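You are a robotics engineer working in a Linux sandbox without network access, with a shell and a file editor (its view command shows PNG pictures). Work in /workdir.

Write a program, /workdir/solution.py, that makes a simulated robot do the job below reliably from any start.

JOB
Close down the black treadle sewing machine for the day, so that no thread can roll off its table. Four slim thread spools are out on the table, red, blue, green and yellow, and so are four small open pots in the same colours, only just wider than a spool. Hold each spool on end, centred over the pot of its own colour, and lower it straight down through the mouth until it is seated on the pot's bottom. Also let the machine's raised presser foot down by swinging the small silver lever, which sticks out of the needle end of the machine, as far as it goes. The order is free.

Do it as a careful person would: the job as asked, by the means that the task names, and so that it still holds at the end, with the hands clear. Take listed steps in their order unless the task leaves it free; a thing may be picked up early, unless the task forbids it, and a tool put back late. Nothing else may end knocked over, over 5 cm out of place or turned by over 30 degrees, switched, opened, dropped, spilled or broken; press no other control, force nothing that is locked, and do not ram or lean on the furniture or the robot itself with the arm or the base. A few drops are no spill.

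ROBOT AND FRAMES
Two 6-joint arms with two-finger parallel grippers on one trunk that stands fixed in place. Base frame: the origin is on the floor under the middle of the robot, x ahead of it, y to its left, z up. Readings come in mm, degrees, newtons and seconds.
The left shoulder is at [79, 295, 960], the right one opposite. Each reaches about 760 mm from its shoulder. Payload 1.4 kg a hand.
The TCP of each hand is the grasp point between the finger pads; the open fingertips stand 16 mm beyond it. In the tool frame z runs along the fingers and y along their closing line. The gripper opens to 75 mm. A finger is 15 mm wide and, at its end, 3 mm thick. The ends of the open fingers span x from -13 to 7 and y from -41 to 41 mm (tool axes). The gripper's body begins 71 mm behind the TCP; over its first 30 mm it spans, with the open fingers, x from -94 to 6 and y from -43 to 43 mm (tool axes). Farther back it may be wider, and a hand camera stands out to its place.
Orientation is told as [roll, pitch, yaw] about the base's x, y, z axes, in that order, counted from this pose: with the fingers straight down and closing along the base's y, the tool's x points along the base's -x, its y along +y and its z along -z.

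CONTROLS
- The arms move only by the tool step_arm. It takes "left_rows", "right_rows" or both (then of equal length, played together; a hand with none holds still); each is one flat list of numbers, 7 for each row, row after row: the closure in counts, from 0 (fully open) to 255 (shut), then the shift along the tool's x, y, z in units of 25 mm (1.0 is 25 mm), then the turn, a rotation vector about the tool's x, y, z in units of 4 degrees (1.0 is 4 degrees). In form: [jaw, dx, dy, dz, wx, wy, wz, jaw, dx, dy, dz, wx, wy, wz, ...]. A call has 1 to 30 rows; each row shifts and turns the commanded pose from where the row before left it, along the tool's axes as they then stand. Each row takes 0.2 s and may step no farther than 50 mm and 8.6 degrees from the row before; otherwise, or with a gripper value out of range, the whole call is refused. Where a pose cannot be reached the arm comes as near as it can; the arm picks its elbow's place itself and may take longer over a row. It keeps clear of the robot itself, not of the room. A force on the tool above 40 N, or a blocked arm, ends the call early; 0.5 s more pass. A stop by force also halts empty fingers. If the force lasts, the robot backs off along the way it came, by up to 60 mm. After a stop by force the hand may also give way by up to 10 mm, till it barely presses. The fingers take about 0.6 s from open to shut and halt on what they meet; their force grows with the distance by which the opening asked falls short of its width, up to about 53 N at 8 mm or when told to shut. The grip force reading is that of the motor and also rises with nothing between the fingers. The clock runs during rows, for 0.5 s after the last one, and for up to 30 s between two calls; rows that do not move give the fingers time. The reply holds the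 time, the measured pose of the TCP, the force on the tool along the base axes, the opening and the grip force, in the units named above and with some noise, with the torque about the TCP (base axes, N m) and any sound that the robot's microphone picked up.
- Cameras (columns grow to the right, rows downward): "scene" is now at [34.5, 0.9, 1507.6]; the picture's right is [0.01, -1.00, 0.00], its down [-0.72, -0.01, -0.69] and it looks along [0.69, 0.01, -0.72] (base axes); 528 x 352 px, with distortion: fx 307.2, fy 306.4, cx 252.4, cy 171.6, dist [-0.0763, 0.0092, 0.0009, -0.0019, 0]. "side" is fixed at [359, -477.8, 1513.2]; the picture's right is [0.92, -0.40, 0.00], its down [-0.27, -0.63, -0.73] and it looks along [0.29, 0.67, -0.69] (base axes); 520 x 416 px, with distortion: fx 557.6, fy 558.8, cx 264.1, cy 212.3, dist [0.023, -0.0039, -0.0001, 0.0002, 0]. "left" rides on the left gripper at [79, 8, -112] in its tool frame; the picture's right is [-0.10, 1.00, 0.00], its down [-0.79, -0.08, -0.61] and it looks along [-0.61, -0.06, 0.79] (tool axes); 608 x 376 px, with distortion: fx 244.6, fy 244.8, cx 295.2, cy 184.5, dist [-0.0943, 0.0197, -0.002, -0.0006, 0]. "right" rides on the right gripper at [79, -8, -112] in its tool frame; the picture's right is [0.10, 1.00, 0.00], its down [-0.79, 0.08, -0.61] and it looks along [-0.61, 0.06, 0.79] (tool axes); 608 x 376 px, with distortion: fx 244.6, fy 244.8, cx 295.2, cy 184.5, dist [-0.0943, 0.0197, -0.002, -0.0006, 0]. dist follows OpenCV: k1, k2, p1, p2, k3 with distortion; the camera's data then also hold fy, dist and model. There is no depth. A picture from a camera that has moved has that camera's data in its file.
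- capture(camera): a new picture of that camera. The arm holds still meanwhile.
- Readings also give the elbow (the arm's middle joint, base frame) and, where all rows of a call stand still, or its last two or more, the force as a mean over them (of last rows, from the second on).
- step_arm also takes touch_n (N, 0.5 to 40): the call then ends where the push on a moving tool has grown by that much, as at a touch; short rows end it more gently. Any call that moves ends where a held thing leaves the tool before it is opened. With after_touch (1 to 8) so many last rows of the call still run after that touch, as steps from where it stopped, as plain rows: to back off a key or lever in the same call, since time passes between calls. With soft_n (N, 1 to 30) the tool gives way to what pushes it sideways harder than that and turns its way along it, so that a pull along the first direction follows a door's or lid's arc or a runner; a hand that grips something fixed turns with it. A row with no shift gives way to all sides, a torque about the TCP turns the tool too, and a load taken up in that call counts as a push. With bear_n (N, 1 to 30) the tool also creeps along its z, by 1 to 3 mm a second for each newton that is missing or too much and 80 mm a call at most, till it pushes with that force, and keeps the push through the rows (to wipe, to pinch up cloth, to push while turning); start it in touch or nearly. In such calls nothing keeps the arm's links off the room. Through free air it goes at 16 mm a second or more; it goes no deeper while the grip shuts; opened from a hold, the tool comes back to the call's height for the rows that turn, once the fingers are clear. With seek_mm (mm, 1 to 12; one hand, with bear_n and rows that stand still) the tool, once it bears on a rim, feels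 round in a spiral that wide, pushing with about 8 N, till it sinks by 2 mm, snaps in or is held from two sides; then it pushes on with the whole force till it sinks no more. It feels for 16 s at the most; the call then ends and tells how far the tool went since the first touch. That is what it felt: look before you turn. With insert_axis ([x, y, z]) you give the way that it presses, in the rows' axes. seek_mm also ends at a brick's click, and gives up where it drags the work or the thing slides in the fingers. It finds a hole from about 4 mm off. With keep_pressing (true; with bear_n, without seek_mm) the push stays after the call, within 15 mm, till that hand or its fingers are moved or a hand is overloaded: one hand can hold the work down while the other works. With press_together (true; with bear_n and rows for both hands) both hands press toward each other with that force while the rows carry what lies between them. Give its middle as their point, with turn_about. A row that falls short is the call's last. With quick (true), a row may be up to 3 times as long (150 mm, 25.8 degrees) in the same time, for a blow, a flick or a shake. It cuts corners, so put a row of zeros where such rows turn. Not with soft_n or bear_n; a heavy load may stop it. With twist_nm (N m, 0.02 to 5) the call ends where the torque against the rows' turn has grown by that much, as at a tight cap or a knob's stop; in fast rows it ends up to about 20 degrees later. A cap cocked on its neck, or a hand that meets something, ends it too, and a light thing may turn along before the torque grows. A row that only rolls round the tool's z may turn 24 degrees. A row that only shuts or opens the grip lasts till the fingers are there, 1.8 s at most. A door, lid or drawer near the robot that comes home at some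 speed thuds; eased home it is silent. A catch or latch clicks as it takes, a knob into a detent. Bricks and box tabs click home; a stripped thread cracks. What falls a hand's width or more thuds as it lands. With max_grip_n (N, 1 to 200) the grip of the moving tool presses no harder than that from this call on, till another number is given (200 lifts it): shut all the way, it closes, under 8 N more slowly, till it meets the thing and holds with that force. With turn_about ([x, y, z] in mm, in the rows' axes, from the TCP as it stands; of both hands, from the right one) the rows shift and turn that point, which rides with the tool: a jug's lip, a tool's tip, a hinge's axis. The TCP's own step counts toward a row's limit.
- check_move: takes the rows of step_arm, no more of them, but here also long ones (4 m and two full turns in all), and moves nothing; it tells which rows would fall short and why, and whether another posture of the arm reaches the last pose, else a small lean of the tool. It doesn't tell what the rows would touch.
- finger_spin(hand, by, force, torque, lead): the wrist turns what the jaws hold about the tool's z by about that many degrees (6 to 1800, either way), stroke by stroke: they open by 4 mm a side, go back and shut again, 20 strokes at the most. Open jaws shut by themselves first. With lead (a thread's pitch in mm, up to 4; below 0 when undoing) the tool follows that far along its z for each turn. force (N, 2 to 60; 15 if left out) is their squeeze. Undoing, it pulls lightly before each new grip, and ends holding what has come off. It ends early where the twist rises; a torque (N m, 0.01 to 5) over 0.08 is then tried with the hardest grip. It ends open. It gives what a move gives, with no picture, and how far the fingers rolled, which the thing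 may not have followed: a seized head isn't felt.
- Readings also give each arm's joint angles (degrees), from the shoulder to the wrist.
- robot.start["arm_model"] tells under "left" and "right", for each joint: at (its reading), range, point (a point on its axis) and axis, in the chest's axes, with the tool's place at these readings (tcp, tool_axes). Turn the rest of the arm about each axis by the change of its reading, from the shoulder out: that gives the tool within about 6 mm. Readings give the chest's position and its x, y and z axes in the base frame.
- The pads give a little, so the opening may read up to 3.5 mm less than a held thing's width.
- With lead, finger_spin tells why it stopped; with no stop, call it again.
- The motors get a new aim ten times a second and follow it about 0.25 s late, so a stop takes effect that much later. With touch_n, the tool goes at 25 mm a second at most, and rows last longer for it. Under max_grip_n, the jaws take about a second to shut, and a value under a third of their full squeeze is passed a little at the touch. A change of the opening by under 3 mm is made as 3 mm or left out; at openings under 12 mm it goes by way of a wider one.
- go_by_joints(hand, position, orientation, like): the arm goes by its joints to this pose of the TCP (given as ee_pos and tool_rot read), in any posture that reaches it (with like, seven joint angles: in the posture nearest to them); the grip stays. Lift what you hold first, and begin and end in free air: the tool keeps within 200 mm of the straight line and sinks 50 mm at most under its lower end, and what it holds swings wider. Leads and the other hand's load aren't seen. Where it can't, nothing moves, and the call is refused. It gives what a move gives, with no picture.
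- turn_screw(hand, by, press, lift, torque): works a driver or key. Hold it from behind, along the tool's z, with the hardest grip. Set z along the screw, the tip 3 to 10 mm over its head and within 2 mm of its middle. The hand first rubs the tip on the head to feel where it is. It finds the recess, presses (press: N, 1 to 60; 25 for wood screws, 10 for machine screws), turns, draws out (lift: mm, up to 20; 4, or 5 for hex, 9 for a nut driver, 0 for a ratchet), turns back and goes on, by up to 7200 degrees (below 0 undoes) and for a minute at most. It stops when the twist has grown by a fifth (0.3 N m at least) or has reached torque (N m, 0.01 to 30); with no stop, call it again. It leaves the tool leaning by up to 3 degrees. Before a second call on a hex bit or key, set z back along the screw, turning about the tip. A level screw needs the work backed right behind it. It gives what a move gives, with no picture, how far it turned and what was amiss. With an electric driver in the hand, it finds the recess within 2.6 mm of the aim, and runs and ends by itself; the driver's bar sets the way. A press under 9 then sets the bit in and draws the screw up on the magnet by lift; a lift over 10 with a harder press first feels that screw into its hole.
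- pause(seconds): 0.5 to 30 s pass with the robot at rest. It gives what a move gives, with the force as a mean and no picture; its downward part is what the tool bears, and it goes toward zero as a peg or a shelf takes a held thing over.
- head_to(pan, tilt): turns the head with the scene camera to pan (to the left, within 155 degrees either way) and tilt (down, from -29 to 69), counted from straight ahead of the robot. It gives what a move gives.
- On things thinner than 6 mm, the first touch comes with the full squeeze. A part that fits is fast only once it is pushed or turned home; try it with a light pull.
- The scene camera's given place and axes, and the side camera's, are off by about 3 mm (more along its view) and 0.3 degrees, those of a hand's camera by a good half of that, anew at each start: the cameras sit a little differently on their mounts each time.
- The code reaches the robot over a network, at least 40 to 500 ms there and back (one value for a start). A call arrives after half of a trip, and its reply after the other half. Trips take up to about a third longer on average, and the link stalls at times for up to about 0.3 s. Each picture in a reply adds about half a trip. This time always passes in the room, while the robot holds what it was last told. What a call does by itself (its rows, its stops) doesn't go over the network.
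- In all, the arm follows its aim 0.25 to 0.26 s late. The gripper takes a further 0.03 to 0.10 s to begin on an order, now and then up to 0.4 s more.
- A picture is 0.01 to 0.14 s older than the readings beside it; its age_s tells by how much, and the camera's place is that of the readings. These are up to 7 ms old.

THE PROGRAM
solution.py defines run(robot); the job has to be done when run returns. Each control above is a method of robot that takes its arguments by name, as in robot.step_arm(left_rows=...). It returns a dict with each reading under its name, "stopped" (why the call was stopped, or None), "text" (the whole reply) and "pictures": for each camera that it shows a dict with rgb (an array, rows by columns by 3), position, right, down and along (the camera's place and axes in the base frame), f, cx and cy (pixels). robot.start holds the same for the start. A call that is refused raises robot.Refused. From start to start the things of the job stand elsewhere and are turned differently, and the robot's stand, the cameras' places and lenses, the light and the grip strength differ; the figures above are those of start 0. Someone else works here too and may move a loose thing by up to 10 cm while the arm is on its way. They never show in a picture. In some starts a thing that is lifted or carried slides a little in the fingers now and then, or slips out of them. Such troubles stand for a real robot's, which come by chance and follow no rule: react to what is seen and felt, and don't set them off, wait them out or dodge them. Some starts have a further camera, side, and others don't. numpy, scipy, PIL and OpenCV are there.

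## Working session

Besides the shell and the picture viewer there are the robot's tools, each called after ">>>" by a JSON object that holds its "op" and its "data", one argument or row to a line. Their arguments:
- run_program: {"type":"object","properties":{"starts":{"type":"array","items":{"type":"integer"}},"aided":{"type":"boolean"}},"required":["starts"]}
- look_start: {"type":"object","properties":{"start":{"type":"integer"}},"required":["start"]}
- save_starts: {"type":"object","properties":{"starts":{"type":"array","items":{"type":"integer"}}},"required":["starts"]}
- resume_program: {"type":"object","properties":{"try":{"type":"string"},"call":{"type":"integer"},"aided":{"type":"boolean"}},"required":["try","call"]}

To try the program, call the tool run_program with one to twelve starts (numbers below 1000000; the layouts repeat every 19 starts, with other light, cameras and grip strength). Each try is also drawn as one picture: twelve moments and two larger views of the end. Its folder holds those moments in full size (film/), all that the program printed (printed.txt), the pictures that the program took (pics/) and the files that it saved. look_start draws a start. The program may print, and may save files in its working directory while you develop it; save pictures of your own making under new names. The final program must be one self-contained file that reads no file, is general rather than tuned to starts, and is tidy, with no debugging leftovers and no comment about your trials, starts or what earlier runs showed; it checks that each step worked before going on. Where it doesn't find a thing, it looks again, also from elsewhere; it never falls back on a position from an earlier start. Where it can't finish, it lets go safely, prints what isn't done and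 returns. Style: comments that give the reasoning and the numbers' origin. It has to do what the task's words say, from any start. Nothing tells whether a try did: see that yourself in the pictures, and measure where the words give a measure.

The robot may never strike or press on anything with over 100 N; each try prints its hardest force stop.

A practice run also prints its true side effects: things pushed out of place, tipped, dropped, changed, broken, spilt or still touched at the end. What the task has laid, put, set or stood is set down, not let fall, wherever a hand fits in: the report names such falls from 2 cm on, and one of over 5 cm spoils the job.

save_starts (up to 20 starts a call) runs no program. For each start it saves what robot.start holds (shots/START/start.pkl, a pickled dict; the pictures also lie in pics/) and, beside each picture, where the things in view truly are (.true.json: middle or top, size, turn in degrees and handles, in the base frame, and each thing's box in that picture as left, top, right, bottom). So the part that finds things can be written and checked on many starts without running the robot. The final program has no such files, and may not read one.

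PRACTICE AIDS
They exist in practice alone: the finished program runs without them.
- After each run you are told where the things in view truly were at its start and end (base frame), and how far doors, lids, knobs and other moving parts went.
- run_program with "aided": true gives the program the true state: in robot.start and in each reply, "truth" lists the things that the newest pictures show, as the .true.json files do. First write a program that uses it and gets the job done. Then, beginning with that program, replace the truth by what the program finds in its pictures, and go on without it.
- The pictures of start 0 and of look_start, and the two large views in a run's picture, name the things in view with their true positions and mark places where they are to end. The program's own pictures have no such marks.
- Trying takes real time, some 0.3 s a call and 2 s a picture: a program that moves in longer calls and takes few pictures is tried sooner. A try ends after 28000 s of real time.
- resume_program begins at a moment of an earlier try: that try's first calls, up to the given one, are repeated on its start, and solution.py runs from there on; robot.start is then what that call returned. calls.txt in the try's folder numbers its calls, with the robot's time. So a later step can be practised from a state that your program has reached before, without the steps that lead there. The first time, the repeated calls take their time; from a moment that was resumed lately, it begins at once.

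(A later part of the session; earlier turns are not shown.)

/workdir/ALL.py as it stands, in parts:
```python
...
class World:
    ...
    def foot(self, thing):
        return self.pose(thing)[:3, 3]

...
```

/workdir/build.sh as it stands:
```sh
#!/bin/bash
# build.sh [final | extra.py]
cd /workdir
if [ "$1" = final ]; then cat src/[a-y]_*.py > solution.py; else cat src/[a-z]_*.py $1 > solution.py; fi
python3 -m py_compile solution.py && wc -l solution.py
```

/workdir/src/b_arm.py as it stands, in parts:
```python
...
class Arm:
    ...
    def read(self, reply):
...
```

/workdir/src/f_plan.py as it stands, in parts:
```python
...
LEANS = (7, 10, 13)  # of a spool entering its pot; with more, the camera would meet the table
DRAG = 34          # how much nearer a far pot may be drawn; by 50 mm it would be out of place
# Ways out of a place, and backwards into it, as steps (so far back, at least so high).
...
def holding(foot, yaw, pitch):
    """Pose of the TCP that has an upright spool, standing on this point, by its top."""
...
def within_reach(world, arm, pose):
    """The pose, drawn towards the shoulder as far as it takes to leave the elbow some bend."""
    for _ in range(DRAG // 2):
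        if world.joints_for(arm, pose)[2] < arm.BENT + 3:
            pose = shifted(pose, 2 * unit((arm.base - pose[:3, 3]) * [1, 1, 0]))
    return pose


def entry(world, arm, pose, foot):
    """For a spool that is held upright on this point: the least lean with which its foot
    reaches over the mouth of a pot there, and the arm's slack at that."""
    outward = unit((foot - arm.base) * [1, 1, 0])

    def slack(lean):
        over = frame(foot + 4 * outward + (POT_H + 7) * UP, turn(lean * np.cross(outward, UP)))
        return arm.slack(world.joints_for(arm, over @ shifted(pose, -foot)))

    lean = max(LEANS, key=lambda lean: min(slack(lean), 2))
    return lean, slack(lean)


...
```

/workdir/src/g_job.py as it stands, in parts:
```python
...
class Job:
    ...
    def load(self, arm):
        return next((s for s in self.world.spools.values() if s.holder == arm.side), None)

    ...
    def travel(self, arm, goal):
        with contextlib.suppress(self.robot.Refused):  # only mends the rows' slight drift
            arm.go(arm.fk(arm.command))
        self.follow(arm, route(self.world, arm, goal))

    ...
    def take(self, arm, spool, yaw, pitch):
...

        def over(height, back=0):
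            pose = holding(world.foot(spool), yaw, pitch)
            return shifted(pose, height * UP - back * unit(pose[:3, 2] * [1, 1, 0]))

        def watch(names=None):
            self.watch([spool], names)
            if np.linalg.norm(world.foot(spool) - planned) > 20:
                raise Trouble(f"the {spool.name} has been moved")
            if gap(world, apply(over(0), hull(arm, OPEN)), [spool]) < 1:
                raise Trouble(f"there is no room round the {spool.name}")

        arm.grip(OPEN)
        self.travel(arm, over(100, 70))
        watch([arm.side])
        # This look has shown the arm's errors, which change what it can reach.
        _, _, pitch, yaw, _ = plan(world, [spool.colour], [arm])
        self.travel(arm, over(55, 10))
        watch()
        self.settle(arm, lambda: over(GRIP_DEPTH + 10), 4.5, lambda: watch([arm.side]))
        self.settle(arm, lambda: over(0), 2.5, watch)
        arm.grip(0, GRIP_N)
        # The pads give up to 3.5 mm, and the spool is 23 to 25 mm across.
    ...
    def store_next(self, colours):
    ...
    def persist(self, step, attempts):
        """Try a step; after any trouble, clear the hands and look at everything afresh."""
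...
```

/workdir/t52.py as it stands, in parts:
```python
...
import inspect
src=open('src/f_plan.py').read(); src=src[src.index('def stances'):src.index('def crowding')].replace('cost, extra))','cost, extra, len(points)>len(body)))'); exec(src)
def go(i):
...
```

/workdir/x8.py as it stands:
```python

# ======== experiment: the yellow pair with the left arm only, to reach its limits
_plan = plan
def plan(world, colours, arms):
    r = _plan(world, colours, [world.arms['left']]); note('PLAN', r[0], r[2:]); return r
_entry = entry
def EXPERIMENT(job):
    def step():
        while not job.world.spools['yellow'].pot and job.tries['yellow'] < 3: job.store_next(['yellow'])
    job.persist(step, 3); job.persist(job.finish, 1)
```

```bash
cd /workdir; grep -v " step \|go_b" runs/029_start7/trace.txt | cut -c1-200 | head -24; grep -h "PLAN" runs/029_*/trace.txt | cut -c1-60 | tr '\n' ';'; ls runs/029_start7/pics | grep png | head -20 | tr '\n' ' '
```

```text
== clear_hands
== survey
5 head R 0 {'pan': 0, 'tilt': 50} t7 [299.4, -329.6, 1000.8] F [1.2, 0.4, 2.3] w 75.0 0.0 
7 LOOK scene M79/80 0.0s
8 LOOK scene rs18/19 bs16/16 gs15/15 ys15/15 rp27/27 bp25/25 gp23/23 yp23/24 M67/69 0.1s
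   est rs[508.8 153.6 760. ] bs[573.6 119.5 760. ] gs[620.2  90.  760. ] ys[687.5 -11.6 760. ] rp[440.4 161.1 760. ] bp[529.7  67.7 760. ] gp[594.1  45.4 760. ] yp[681.9 -98.7 760. ] M [716.7 222.9 76
PLAN yellow (66, np.float64(-2.409935443244059), np.float64(-32.66383829348139))
12 LOOK right bs11/11 gs25/25 ys34/39 rp?5/5 gp45/46 yp75/76 M33/33 dcam [-3.4  0.7 11.8 -0.8  2.7 -1.8] 0.2s
== take left yellow spool -2.4 66
17 LOOK left ys!1/30 yp!0/50 M?0/1 dcam [0. 0. 0. 0. 0. 0.] 0.2s
18 LOOK scene rs16/17 bs?0/16 gs?0/14 rp27/27 bp21/25 yp23/24 M!4/47 0.1s
19 LOOK left ys?6/24 yp!0/55 dcam [ 6.5  1.3  3.9 -0.7  1.4  1.9] 0.2s
TROUBLE in take the yellow spool is not seen where it was
== clear_hands
== survey
28 head R 0 {'pan': 0, 'tilt': 50} t61 [298.3, -336.1, 1001.6] F [-1.2, -0.5, 0.0] w 75.0 0.0 
29 LOOK scene M78/80 0.0s
30 LOOK scene rs18/19 bs16/16 gs14/15 ys15/15 rp27/27 bp25/25 gp23/23 yp23/24 M66/68 0.1s
   est rs[508.3 152.6 760. ] bs[572.7 118.4 760. ] gs[619.6  88.8 760. ] ys[685.6 -12.7 760. ] rp[440.1 160.2 760. ] bp[529.2  66.7 760. ] gp[593.2  44.4 760. ] yp[680.8 -99.8 760. ] M [716.1 221.4 76
PLAN yellow (66, np.float64(-2.561642275858155), np.float64(-32.78230606410264))
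34 LOOK right gs25/25 ys35/38 rp17/17 gp25/25 yp76/77 M37/37 dcam [0.6 0.8 0.2 0.1 0.1 0.1] 0.1s
== take left yellow spool -2.6 66
39 LOOK left ys!3/37 yp!3/58 dcam [0. 0. 0. 0. 0. 0.] 0.2s
40 LOOK scene rs15/19 bs?0/16 gs?0/14 rp27/27 bp18/23 yp21/24 M!5/47 0.1s
PLAN yellow (66, np.float64(-15.282932674716776), np.float64;PLAN yellow (66, np.float64(-15.412163187563117), np.float64;PLAN yellow (60, np.float64(-22.730484240187284), np.float64;PLAN yellow (60, np.float64(-22.977303097476693), np.float64;PLAN yellow (66, np.float64(1.1247320777987468), np.float64(;PLAN yellow (66, np.float64(-4.84345665567205), np.float64(-;PLAN yellow (66, np.float64(-20.0518814532175), np.float64(-;PLAN yellow (66, np.float64(-20.132872571996153), np.float64;PLAN yellow (66, np.float64(-2.409935443244059), np.float64(;PLAN yellow (66, np.float64(-2.561642275858155), np.float64(;PLAN yellow (66, np.float64(-2.5757607756199263), np.float64;PLAN yellow (60, np.float64(-29.897255440157824), np.float64;PLAN yellow (60, np.float64(-54.024318089662685), np.float64;000_left.png 000_right.png 000_scene.png 000_side.png 007_scene.png 008_scene.png 009_scene.png 014_right.png 021_left.png 022_scene.png 023_left.png 035_scene.png 036_scene.png 041_right.png 048_left.png 049_scene.png 050_left.png 062_scene.png 063_scene.png 068_right.png 
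```

```bash
cd /workdir; cat > x9.py <<'E'

_plan = plan
def plan(world, colours, arms): return _plan(world, colours, [world.arms['left']])
def EXPERIMENT(job):
    def step():
        while not job.world.spools['yellow'].pot and job.tries['yellow'] < 3: job.store_next(['yellow'])
    job.persist(step, 3); job.persist(job.finish, 1)
E
OMP_NUM_THREADS=1 python3 replay.py 029_start7 17,19 x9.py; python3 -c "
from PIL import Image
Image.open('v/o_17.png').resize((912,564)).save('v/m1.png')"
```

```text
(no output)
```

View /workdir/v/m1.png

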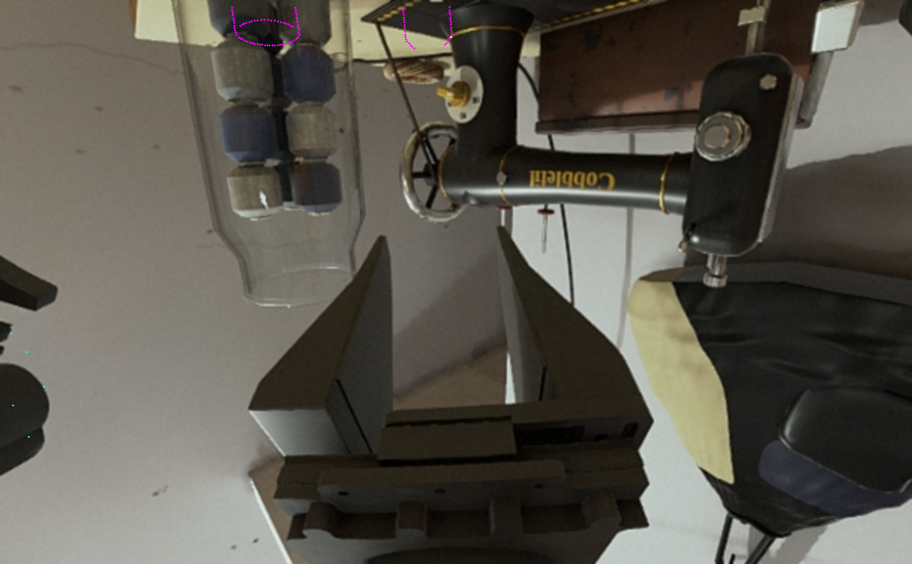

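```bash
cd /workdir; python3 - <<'E'
def sub(p,old,new):
    s=open(p).read(); assert s.count(old)==1,(p,old,s.count(old)); open(p,'w').write(s.replace(old,new))
p='src/g_job.py'
sub(p,'''        def over(height, back=0):
            pose = holding(world.foot(spool), yaw, pitch)
''','''        def over(height, back=0, most_pitch=90):
            pose = holding(world.foot(spool), yaw, min(pitch, most_pitch))
''')
sub(p,'''        self.travel(arm, over(100, 70))
''','''        # With more pitch than this, the camera would look over the spool from up there.
        self.travel(arm, within_reach(world, arm, over(100, 70, 45)))
''')
E
OMP_NUM_THREADS=1 timeout 560 python3 mock.py 0 2 4 6 9 13 15 17 2>&1 | tail -12 | cut -c1-160; ./build.sh x8.py
```

```text
0 sim 371 {'red': 1, 'blue': 1, 'green': 1, 'yellow': 1} -12.0 12s
2 sim 373 {'red': 1, 'blue': 1, 'green': 1, 'yellow': 1} -12.0 12s
4 sim 378 {'red': 1, 'blue': 1, 'green': 1, 'yellow': 1} -14.5 11s
6 sim 360 {'red': 1, 'blue': 1, 'green': 1, 'yellow': 1} -12.0 12s
9 sim 373 {'red': 1, 'blue': 1, 'green': 1, 'yellow': 1} -12.0 13s
13 sim 353 {'red': 1, 'blue': 1, 'green': 1, 'yellow': 1} -12.5 12s
15 sim 366 {'red': 1, 'blue': 1, 'green': 1, 'yellow': 1} -14.5 12s
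17 sim 366 {'red': 1, 'blue': 1, 'green': 1, 'yellow': 1} -12.0 13s
set down [535. 134. 822.] [535. 134. 760.]
search ok
1850 solution.py
```

>>> {"op": "run_program", "data": {
  "starts": [7,2],
  "aided": true
}}

```text
start 7: the program ran to its end; ended at 257 s after 136 calls; force stops 0; side effects: none; picture: runs/030_start7/film.png
truly, at the start (base frame, mm): thread spool middle [507.0, 148.0, 788.0], turned 174.0 degrees; bead pot middle [438.0, 156.0, 779.0], turned 176.0 degrees; thread spool middle [571.0, 113.0, 788.0], turned -75.0 degrees; bead pot middle [527.0, 62.0, 779.0], turned -122.0 degrees; thread spool middle [619.0, 84.0, 788.0], turned 163.0 degrees; bead pot middle [591.0, 40.0, 779.0], turned 25.0 degrees; thread spool middle [687.0, -20.0, 788.0], turned -158.0 degrees; bead pot middle [680.0, -107.0, 779.0], turned 95.0 degrees; treadle machine foot lever middle [686.0, 194.0, 847.0], turned to 50.0 degrees (shut 0.0, open 50.0); red sash middle [254.0, 347.0, 727.0], its own corners [[176.0, 344.0, 605.0], [292.0, 226.0, 761.0], [386.0, 294.0, 762.0], [258.0, 421.0, 627.0]], 54% lying open; tied bundle middle [436.0, 461.0, 798.0], turned -45.0 degrees; treadle machine needle bar middle [718.0, 173.0, 881.0], slid to 0.0 (shut 0.0, open 28.0)
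truly, at the end (base frame, mm): thread spool middle [507.0, 148.0, 788.0], turned 174.0 degrees; bead pot middle [438.0, 156.0, 779.0], turned 176.0 degrees; thread spool middle [571.0, 113.0, 788.0], turned -75.0 degrees; bead pot middle [527.0, 62.0, 779.0], turned -122.0 degrees; thread spool middle [619.0, 84.0, 788.0], turned 163.0 degrees; bead pot middle [591.0, 40.0, 779.0], turned 25.0 degrees; thread spool middle [662.0, -94.0, 792.0], turned -175.0 degrees; bead pot middle [661.0, -94.0, 779.0], turned 97.0 degrees; treadle machine foot lever middle [686.0, 194.0, 847.0], turned to 50.0 degrees (shut 0.0, open 50.0); tied bundle middle [436.0, 461.0, 798.0], turned -45.0 degrees; red sash middle [254.0, 347.0, 727.0], its own corners [[176.0, 344.0, 605.0], [292.0, 226.0, 761.0], [386.0, 294.0, 762.0], [258.0, 421.0, 627.0]], 54% lying open
truly, parts that move: treadle machine foot lever turns from 0 (shut) to 50 (open) degrees: 50 at the start, 50 to 50 on the way, 50 at the end; treadle machine needle bar slides from 0 (shut) to 28 (open) mm: 0 at the start, 0 to 0 on the way, 0 at the end; treadle machine presser foot slides from 0 (shut) to 12 (open) mm: 11.5 at the start, 11.5 to 11.5 on the way, 11.5 at the end
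the left hand stays 5.0 mm off its aim

start 2: the program ran to its end; ended at 145 s after 70 calls; force stops 0; side effects: none; picture: runs/030_start2/film.png
truly, at the start (base frame, mm): thread spool middle [490.0, 193.0, 788.0], turned -165.0 degrees; bead pot middle [463.0, 117.0, 779.0], turned -174.0 degrees; thread spool middle [559.0, 140.0, 788.0], turned 7.0 degrees; bead pot middle [495.0, 57.0, 779.0], turned -45.0 degrees; thread spool middle [639.0, 33.0, 788.0], turned 30.0 degrees; bead pot middle [579.0, 8.0, 779.0], turned 42.0 degrees; thread spool middle [665.0, -61.0, 788.0], turned 41.0 degrees; bead pot middle [721.0, -82.0, 779.0], turned 156.0 degrees; treadle machine foot lever middle [686.0, 194.0, 847.0], turned to 50.0 degrees (shut 0.0, open 50.0); tied bundle middle [436.0, 461.0, 798.0], turned -45.0 degrees; red sash middle [254.0, 347.0, 727.0], its own corners [[176.0, 344.0, 605.0], [292.0, 226.0, 761.0], [386.0, 294.0, 762.0], [258.0, 421.0, 627.0]], 54% lying open; pattern box middle [618.0, 519.0, 812.0], turned -45.0 degrees
truly, at the end (base frame, mm): thread spool middle [490.0, 193.0, 788.0], turned -165.0 degrees; bead pot middle [463.0, 117.0, 779.0], turned -174.0 degrees; thread spool middle [559.0, 140.0, 788.0], turned 7.0 degrees; bead pot middle [495.0, 57.0, 779.0], turned -45.0 degrees; thread spool middle [639.0, 33.0, 788.0], turned 30.0 degrees; bead pot middle [579.0, 8.0, 779.0], turned 42.0 degrees; thread spool middle [670.0, 1.0, 792.0], turned 23.0 degrees; bead pot middle [670.0, 1.0, 779.0], turned 165.0 degrees; treadle machine foot lever middle [686.0, 194.0, 847.0], turned to 50.0 degrees (shut 0.0, open 50.0); tied bundle middle [436.0, 461.0, 798.0], turned -45.0 degrees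; red sash middle [254.0, 347.0, 727.0], its own corners [[176.0, 344.0, 605.0], [292.0, 226.0, 761.0], [386.0, 294.0, 762.0], [258.0, 421.0, 627.0]], 54% lying open; pattern box middle [618.0, 519.0, 812.0], turned -45.0 degrees
truly, parts that move: treadle machine foot lever turns from 0 (shut) to 50 (open) degrees: 50 at the start, 50 to 50 on the way, 50 at the end; treadle machine needle bar slides from 0 (shut) to 28 (open) mm: 0 at the start, 0 to 0 on the way, 0 at the end; treadle machine presser foot slides from 0 (shut) to 12 (open) mm: 11.5 at the start, 11.5 to 11.5 on the way, 11.5 at the end
```

```bash
cd /workdir; python3 - <<'E'
import pickle
L=pickle.load(open('runs/030_start2/log.pkl','rb')); last=None
for k,(n,kw,r) in enumerate(L):
    if isinstance(r,dict) and r.get('left_ee_pos'): pos=r['left_ee_pos']
    if isinstance(r,dict) and r.get('truth'):
        p=[t['centre'] for t in r['truth'] if t['name']=='bead pot' and t['centre'][0]>640]
        if p and (last is None or max(abs(a-b) for a,b in zip(p[0],last))>4): print(k,n,'pot',p[0],'left tcp',pos); last=p[0]
E
grep "MOVED\|==\|TROUBLE" runs/030_start2/trace.txt | cut -c1-130; echo; grep -B22 "TROUBLE" runs/030_start7/trace.txt | cut -c1-150 | head -24;  grep "==\|PLAN" runs/030_start7/trace.txt | cut -c1-60 | tr '\n' ';'
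```

```text
0 start pot [721.0, -82.0, 779.0] left tcp [237.5, 489.7, 998.6]
26 step_arm pot [676.0, -2.0, 779.0] left tcp [652.3, -59.5, 817.8]
45 step_arm pot [670.0, 1.0, 779.0] left tcp [655.8, 7.1, 844.0]
== clear_hands
== survey
== take left yellow spool -12.6 66
27 LOOK left ys100/108 gp25/40 yp48/65 MOVED ['ys', 'yp'] dcam [ 2.5 -0.5  0.2 -0.1 -0.6 -0.3] 0.2s
== put left yellow spool yellow pot
== enter left yellow spool yellow pot
38 LOOK left gs45/47 ys81/86 gp18/18 yp29/32 M8/8 MOVED ['yp'] dcam [ 0.5  0.3 -0.7 -0.3 -0.5  0.1] | rel [3.2 1.6 7.1] tilt [-7.1
46 LOOK left gs80/80 ys56/60 gp54/59 yp41/43 M17/17 MOVED ['gp'] dcam [ 0.3 -0.1  0.4 -0.1  0.   0.1] | rel [-1.7  0.2 -9.6] tilt 
== confirm_seated yellow spool ['left', 'right']
== clear_hands
== survey

24 step L 6  t48 [685.5, -15.2, 823.2] F [12.4, -7.3, -3.7] w 44.0 0.0 
25 LOOK left gs?0/1 ys74/109 gp?1/2 yp96/120 M15/15 MOVED ['ys'] dcam [-0.1 -1.1 -0.4 -0.   0.2  0.1] 0.2s
26 step L 7  t50 [683.6, -15.9, 825.4] F [5.3, -2.3, -2.3] w 44.0 0.0 
27 LOOK left gs?0/1 ys72/108 gp?6/8 yp113/120 M16/16 dcam [-0.1 -0.1  0.4 -0.5  0.2  0. ] 0.1s
28 step L 11  t53 [683.3, -18.4, 801.3] F [-1.3, 1.0, 0.1] w 44.0 0.1 
29 LOOK left ys66/104 gp?0/2 yp108/120 M15/16 dcam [-0.3  1.3  0.5 -0.1 -0.1 -0.1] 0.1s
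30 LOOK right bs11/11 gs19/20 ys20/27 rp?3/5 gp48/48 yp72/73 M21/21 MOVED ['ys'] dcam [-0.3 -0.1  0.9 -0.   0.1  0.1] 0.3s
31 step L 7  t56 [685.2, -14.9, 796.3] F [-12.6, 6.7, 2.8] w 44.0 0.1 
32 LOOK left ys88/101 gp?0/0 yp91/120 M15/16 MOVED ['ys'] dcam [-0.1  1.7  1.5 -0.3  0.1 -0.2] 0.2s
33 LOOK right bs11/11 gs18/19 ys15/24 rp?3/5 gp48/48 yp63/64 M20/21 dcam [-0.3 -0.3  0.6 -0.   0.1  0.1] 0.2s
34 step L 7  t59 [684.6, -14.0, 775.9] F [7.9, -4.9, -2.7] w 44.0 0.1 
35 LOOK left ys!2/87 gp!1/55 yp!1/120 M?1/4 dcam [0. 0. 0. 0. 0. 0.] 0.1s
36 LOOK right bs11/11 gs?5/5 ys8/13 gp42/42 yp68/68 M9/9 dcam [-0.1 -0.2  0.8 -0.   0.   0. ] 0.1s
37 step L 10  t63 [691.4, -17.6, 798.8] F [-5.9, 3.7, 1.3] w 44.0 0.0 
38 LOOK left ys!8/97 yp!28/99 M?3/6 dcam [-0.3  0.9  0.9 -0.2  0.1 -0.1] 0.2s
39 LOOK right bs11/11 gs21/22 ys21/27 gp48/48 yp73/73 M28/28 MOVED ['ys'] dcam [0.1 0.  0.5 0.  0.  0.1] 0.3s
40 step L 7  t66 [694.5, -18.9, 830.6] F [-8.5, 4.3, 4.4] w 44.0 0.1 
41 LOOK left ys!0/91 yp!0/106 M?0/15 dcam [0. 0. 0. 0. 0. 0.] 0.1s
42 LOOK right bs?2/8 gs!0/25 ys36/39 gp41/45 yp72/74 M15/15 dcam [-0.1  0.   0.4  0.   0.1  0. ] 0.2s
43 step L 12  t69 [687.7, -15.9, 796.8] F [10.8, -7.0, -3.8] w 44.0 0.0 
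44 LOOK left ys64/103 gp?0/0 yp94/120 M12/14 dcam [ 0.5 -1.  -2.5  0.6 -0.6  0.2] 0.1s
45 LOOK right bs10/10 gs13/15 ys17/20 gp47/47 yp71/72 M21/21 dcam [-0.1 -0.1  0.4  0.   0.   0. ] 0.1s
TROUBLE in take the left hand stays 5.0 mm off its aim
== clear_hands;== survey;PLAN yellow (66, np.float64(-2.409935443244059), np.float64(;== take left yellow spool -2.4 66;PLAN yellow (66, np.float64(-2.728864490721943), np.float64(;== clear_hands;== survey;PLAN yellow (66, np.float64(-8.9068772661271), np.float64(-3;== take left yellow spool -8.9 66;PLAN yellow (66, np.float64(-8.967423918760154), np.float64(;== put left yellow spool yellow pot;== enter left yellow spool yellow pot;== confirm_seated yellow spool ['left', 'right'];== clear_hands;== survey;
```

```bash
cd /workdir; python3 - <<'E'
import pickle,glob,numpy as np
np.set_printoptions(precision=1,suppress=True,linewidth=200)
L=pickle.load(open('runs/030_start7/log.pkl','rb'))
for k,(n,kw,r) in enumerate(L):
    if n=='step_arm' and 'left_rows' in kw and (15<k<46 or 62<k<84):
        rows=np.array(kw['left_rows']).reshape(-1,7)
        print(k,len(rows),'asked',rows[:,1:4].sum(0)*25,'q',np.array(r['left_joint angles'])[[0,1,3,4,5,6]],'tcp',r['left_ee_pos'],'F',r['left_wrist_force'])
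E
```

```text
16 15 asked [  42.8 -192.1   31.1] q [ 33.4  62.6  32.9  43.9 111.5  23.1] tcp [607.4, -6.6, 912.3] F [-7.5, 5.0, -1.3]
19 24 asked [ 4.2  0.5 84.6] q [ 32.5  65.2  52.7   2.1 116.   10.1] tcp [668.6, -9.3, 859.1] F [3.9, -2.4, -0.4]
22 13 asked [21.8 -3.7 26.4] q [ 32.1  74.   41.3   5.7 115.6  11.7] tcp [681.8, -14.5, 827.9] F [7.5, -3.8, -1.4]
24 6 asked [-2.1 -1.2  3.7] q [ 31.9  76.8  36.2   8.7 115.4  11.9] tcp [685.5, -15.2, 823.2] F [12.4, -7.3, -3.7]
26 7 asked [-0.5 -2.7 -3.3] q [ 32.1  76.   37.2   8.5 115.6  12.1] tcp [683.6, -15.9, 825.4] F [5.3, -2.3, -2.3]
28 11 asked [25.4 -1.6 13.3] q [ 32.2  79.1  36.1   6.9 115.1  12.2] tcp [683.3, -18.4, 801.3] F [-1.3, 1.0, 0.1]
31 7 asked [-1.3  1.7  3.8] q [ 31.9  80.3  34.8   7.3 115.3  12.1] tcp [685.2, -14.9, 796.3] F [-12.6, 6.7, 2.8]
34 7 asked [-0.  -2.2  5.4] q [ 31.8  87.3  23.3  14.5 115.3  11.9] tcp [684.6, -14.0, 775.9] F [7.9, -4.9, -2.7]
37 10 asked [-2.1  0.2 -1.5] q [ 31.9  86.7  21.   14.9 115.7  12.1] tcp [691.4, -17.6, 798.8] F [-5.9, 3.7, 1.3]
40 7 asked [ 4.3  2.3 -4.4] q [ 31.8  78.   34.5   6.  115.8  12. ] tcp [694.5, -18.9, 830.6] F [-8.5, 4.3, 4.4]
43 12 asked [-1.2  1.  -1.1] q [ 31.9  82.2  30.8   9.5 115.5  12. ] tcp [687.7, -15.9, 796.8] F [10.8, -7.0, -3.8]
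63 3 asked [0. 0. 0.] q [-47.6 -15.2 103.8  67.7  77.  -25.9] tcp [245.2, 475.2, 1044.6] F [-0.5, -1.5, -1.3]
65 30 asked [-263.8 -364.8  223.1] q [14.9 46.5 48.6 50.4 99.1  6.9] tcp [606.9, 176.0, 957.7] F [-7.1, 2.9, -1.5]
66 14 asked [  17.1 -168.6   43.5] q [ 31.2  63.1  32.9  46.  105.2  15.5] tcp [605.1, 6.9, 899.9] F [-1.6, 0.0, -0.8]
69 23 asked [-24.1  -6.8  86.9] q [ 30.8  67.4  46.7   5.4 109.8   8. ] tcp [681.3, -11.1, 864.5] F [2.5, -1.7, -0.9]
72 13 asked [25.4 -2.8 22.3] q [ 30.6  74.5  39.5   7.1 109.2   8.7] tcp [687.1, -13.9, 827.3] F [-11.8, 7.5, 2.0]
74 11 asked [24.4 -2.4 14.9] q [ 30.6  77.7  39.7   3.1 109.6   8.8] tcp [689.0, -14.8, 800.7] F [-6.0, 3.7, 0.9]
77 6 asked [ 0.5 -0.7  1. ] q [ 30.7  78.3  39.    3.6 109.4   8.7] tcp [688.4, -15.5, 797.8] F [9.5, -5.5, -1.4]
80 7 asked [0. 0. 0.] q [ 30.5  78.3  38.8   3.4 109.5   8.6] tcp [690.1, -14.6, 799.0] F [6.9, -3.7, 0.5]
81 18 asked [-56.4   3.6 -29. ] q [ 30.5  73.2  34.5  12.9 109.7   8.6] tcp [690.7, -14.3, 863.3] F [2.0, -1.2, -0.5]
```

```bash
cd /workdir; python3 - <<'E'
def sub(p,old,new):
    s=open(p).read(); assert s.count(old)==1,(p,old,s.count(old)); open(p,'w').write(s.replace(old,new))
p='src/f_plan.py'
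sub(p,"arm.BENT + 3:","arm.BENT + 8:")
sub(p,"DRAG = 34          # how","DRAG = 38          # how")
sub(p,"min(slack(lean), 2))","min(slack(lean), 4))")
E
./build.sh final; awk 'length>100' solution.py | wc -l; cp solution.py final_v4.py; sed -n '/^OPEN = /,/^def bearing/p' solution.py
OMP_NUM_THREADS=1 timeout 200 python3 mock.py 2 0 2>&1 | tail -4 | cut -c1-160
python3 - <<'E'
import glob,random
used=sorted({int(d.split('start')[1].split('_')[0]) for d in glob.glob('/workdir/runs/*_start*')})
print('layout 2 so far:',[d.split('/')[-1] for d in sorted(glob.glob('/workdir/runs/*_start*')) if int(d.split('start')[1].split('_')[0])%19==2])
random.seed(77); out=[]
for l in (2,2,2,2,4,15,6,7,11,12,18,0, 2,2,1,3,5,8,9,10,13,14,16,17):
    n=random.randrange(1000,52000)*19+l
    assert n not in used; out.append(n)
print(out)
E
```

```text
1736 solution.py
0
OPEN = 44.0        # jaws round a spool: 10 mm to spare on each side
GRIP_DEPTH = 18.0  # a seated spool stands 22 mm out of its pot; the fingers take 18 of them
LEVER_OPEN = 29.0  # jaws round the lever's paddle; wider ones would meet the tension knob
LEANS = (7, 10, 13)  # of a spool entering its pot; with more, the camera would meet the table
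DRAG = 38          # how much nearer a far pot may be drawn; by 50 mm it would be out of place
# Ways out of a place, and backwards into it, as steps (so far back, at least so high).
DETOURS = ([], [(0, 900)], [(50, 900)], [(0, 900), (100, 940)], [(60, 0), (160, 960)],
           [(0, 900), (150, 960), (200, 1080)])
PITCHES = (30, 35, 40, 45, 50, 55, 60, 66)  # raised fingers reach farther, but lower the camera
BARRED = 200  # the cost of a collision, above any sum of mere drawbacks


def holding(foot, yaw, pitch):
    """Pose of the TCP that has an upright spool, standing on this point, by its top."""
    axes = hand_axes(yaw, pitch)
    ahead = unit(axes[:, 2] * [1, 1, 0])
    # The pads touch the spool along a line, which is longest near their lowest corner.
    # At the highest pitch only a shallow grip keeps the camera off the table.
    depth = np.interp(pitch, (60, 66), (GRIP_DEPTH, 12))
    corner = foot + (SPOOL_H - depth) * UP + ahead * np.interp(pitch, (30, 60, 66), (1, 4, 2))
    return frame(corner - axes @ [7, 0, 16], axes)


def bearing(start, end):
2 sim 373 {'red': 1, 'blue': 1, 'green': 1, 'yellow': 1} -12.0 11s
0 sim 371 {'red': 1, 'blue': 1, 'green': 1, 'yellow': 1} -12.0 12s
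set down [509. 122. 822.] [524. 137. 760.]
search ok
layout 2 so far: ['015_start21', '016_start40', '022_start12827', '023_start273982', '024_start2', '025_start2', '026_start404949', '026_start591111', '028_start147765', '030_start2']
[333680, 424804, 264691, 318442, 259468, 162275, 382989, 611997, 713689, 780228, 315133, 200127, 711172, 804272, 842214, 642355, 22026, 367582, 54311, 638049, 234017, 257122, 650709, 502833]
```

```bash
cd /workdir && cmp solution.py final_v4.py && echo same && wc -l solution.py && ls
```

```text
same
1736 solution.py
ALL.py
__pycache__
an1.py
an2.pkl
an2.py
an3.py
an4.pkl
an4.py
an5.py
bench.py
bench_edges.pkl
bench_find.pkl
bench_starts.pkl
build.sh
ds
ds.py
e1.py
e2.py
e3.py
exp_lib.py
final_v1.py
final_v2.py
final_v3.py
final_v4.py
kin.py
knots.pkl
lib.py
mock.py
mont.py
o.txt
o1.txt
o2.txt
ol.py
pics
replay.py
replay.txt
rp2.py
runs
shots
solution.py
src
src_bak1
src_bak2
src_bak3
src_bak4
src_bak5
src_bak6
src_bak7
start0
starts.pkl
t1.py
t10.py
t11.py
t12.py
t13.py
t14.pkl
t14.py
t15.py
t16.py
t17.py
t18.py
t19.py
t2.py
t20.py
t21.py
t22.py
t23.py
t24.py
t25.py
t26.py
t27.py
t28.py
t29.py
t3.py
t30.py
t31.py
t32.py
t33.pkl
t33.py
t34.py
t35.py
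t36.py
t37.py
t38.py
t39.py
t4.py
t40.py
t41.py
t42.py
t43.py
t44.py
t45.py
t46.py
t47.py
t48.py
t49.py
t5.py
t50.py
t51.py
t52.py
t53.py
t54.py
t6.py
t7.py
t8.py
t9.py
t9b.py
tr.py
tv.sh
tv2.sh
v
vis.py
x.py
x2.py
x3.py
x4.py
x5.py
x6.py
x7.py
x8.py
x9.py
```

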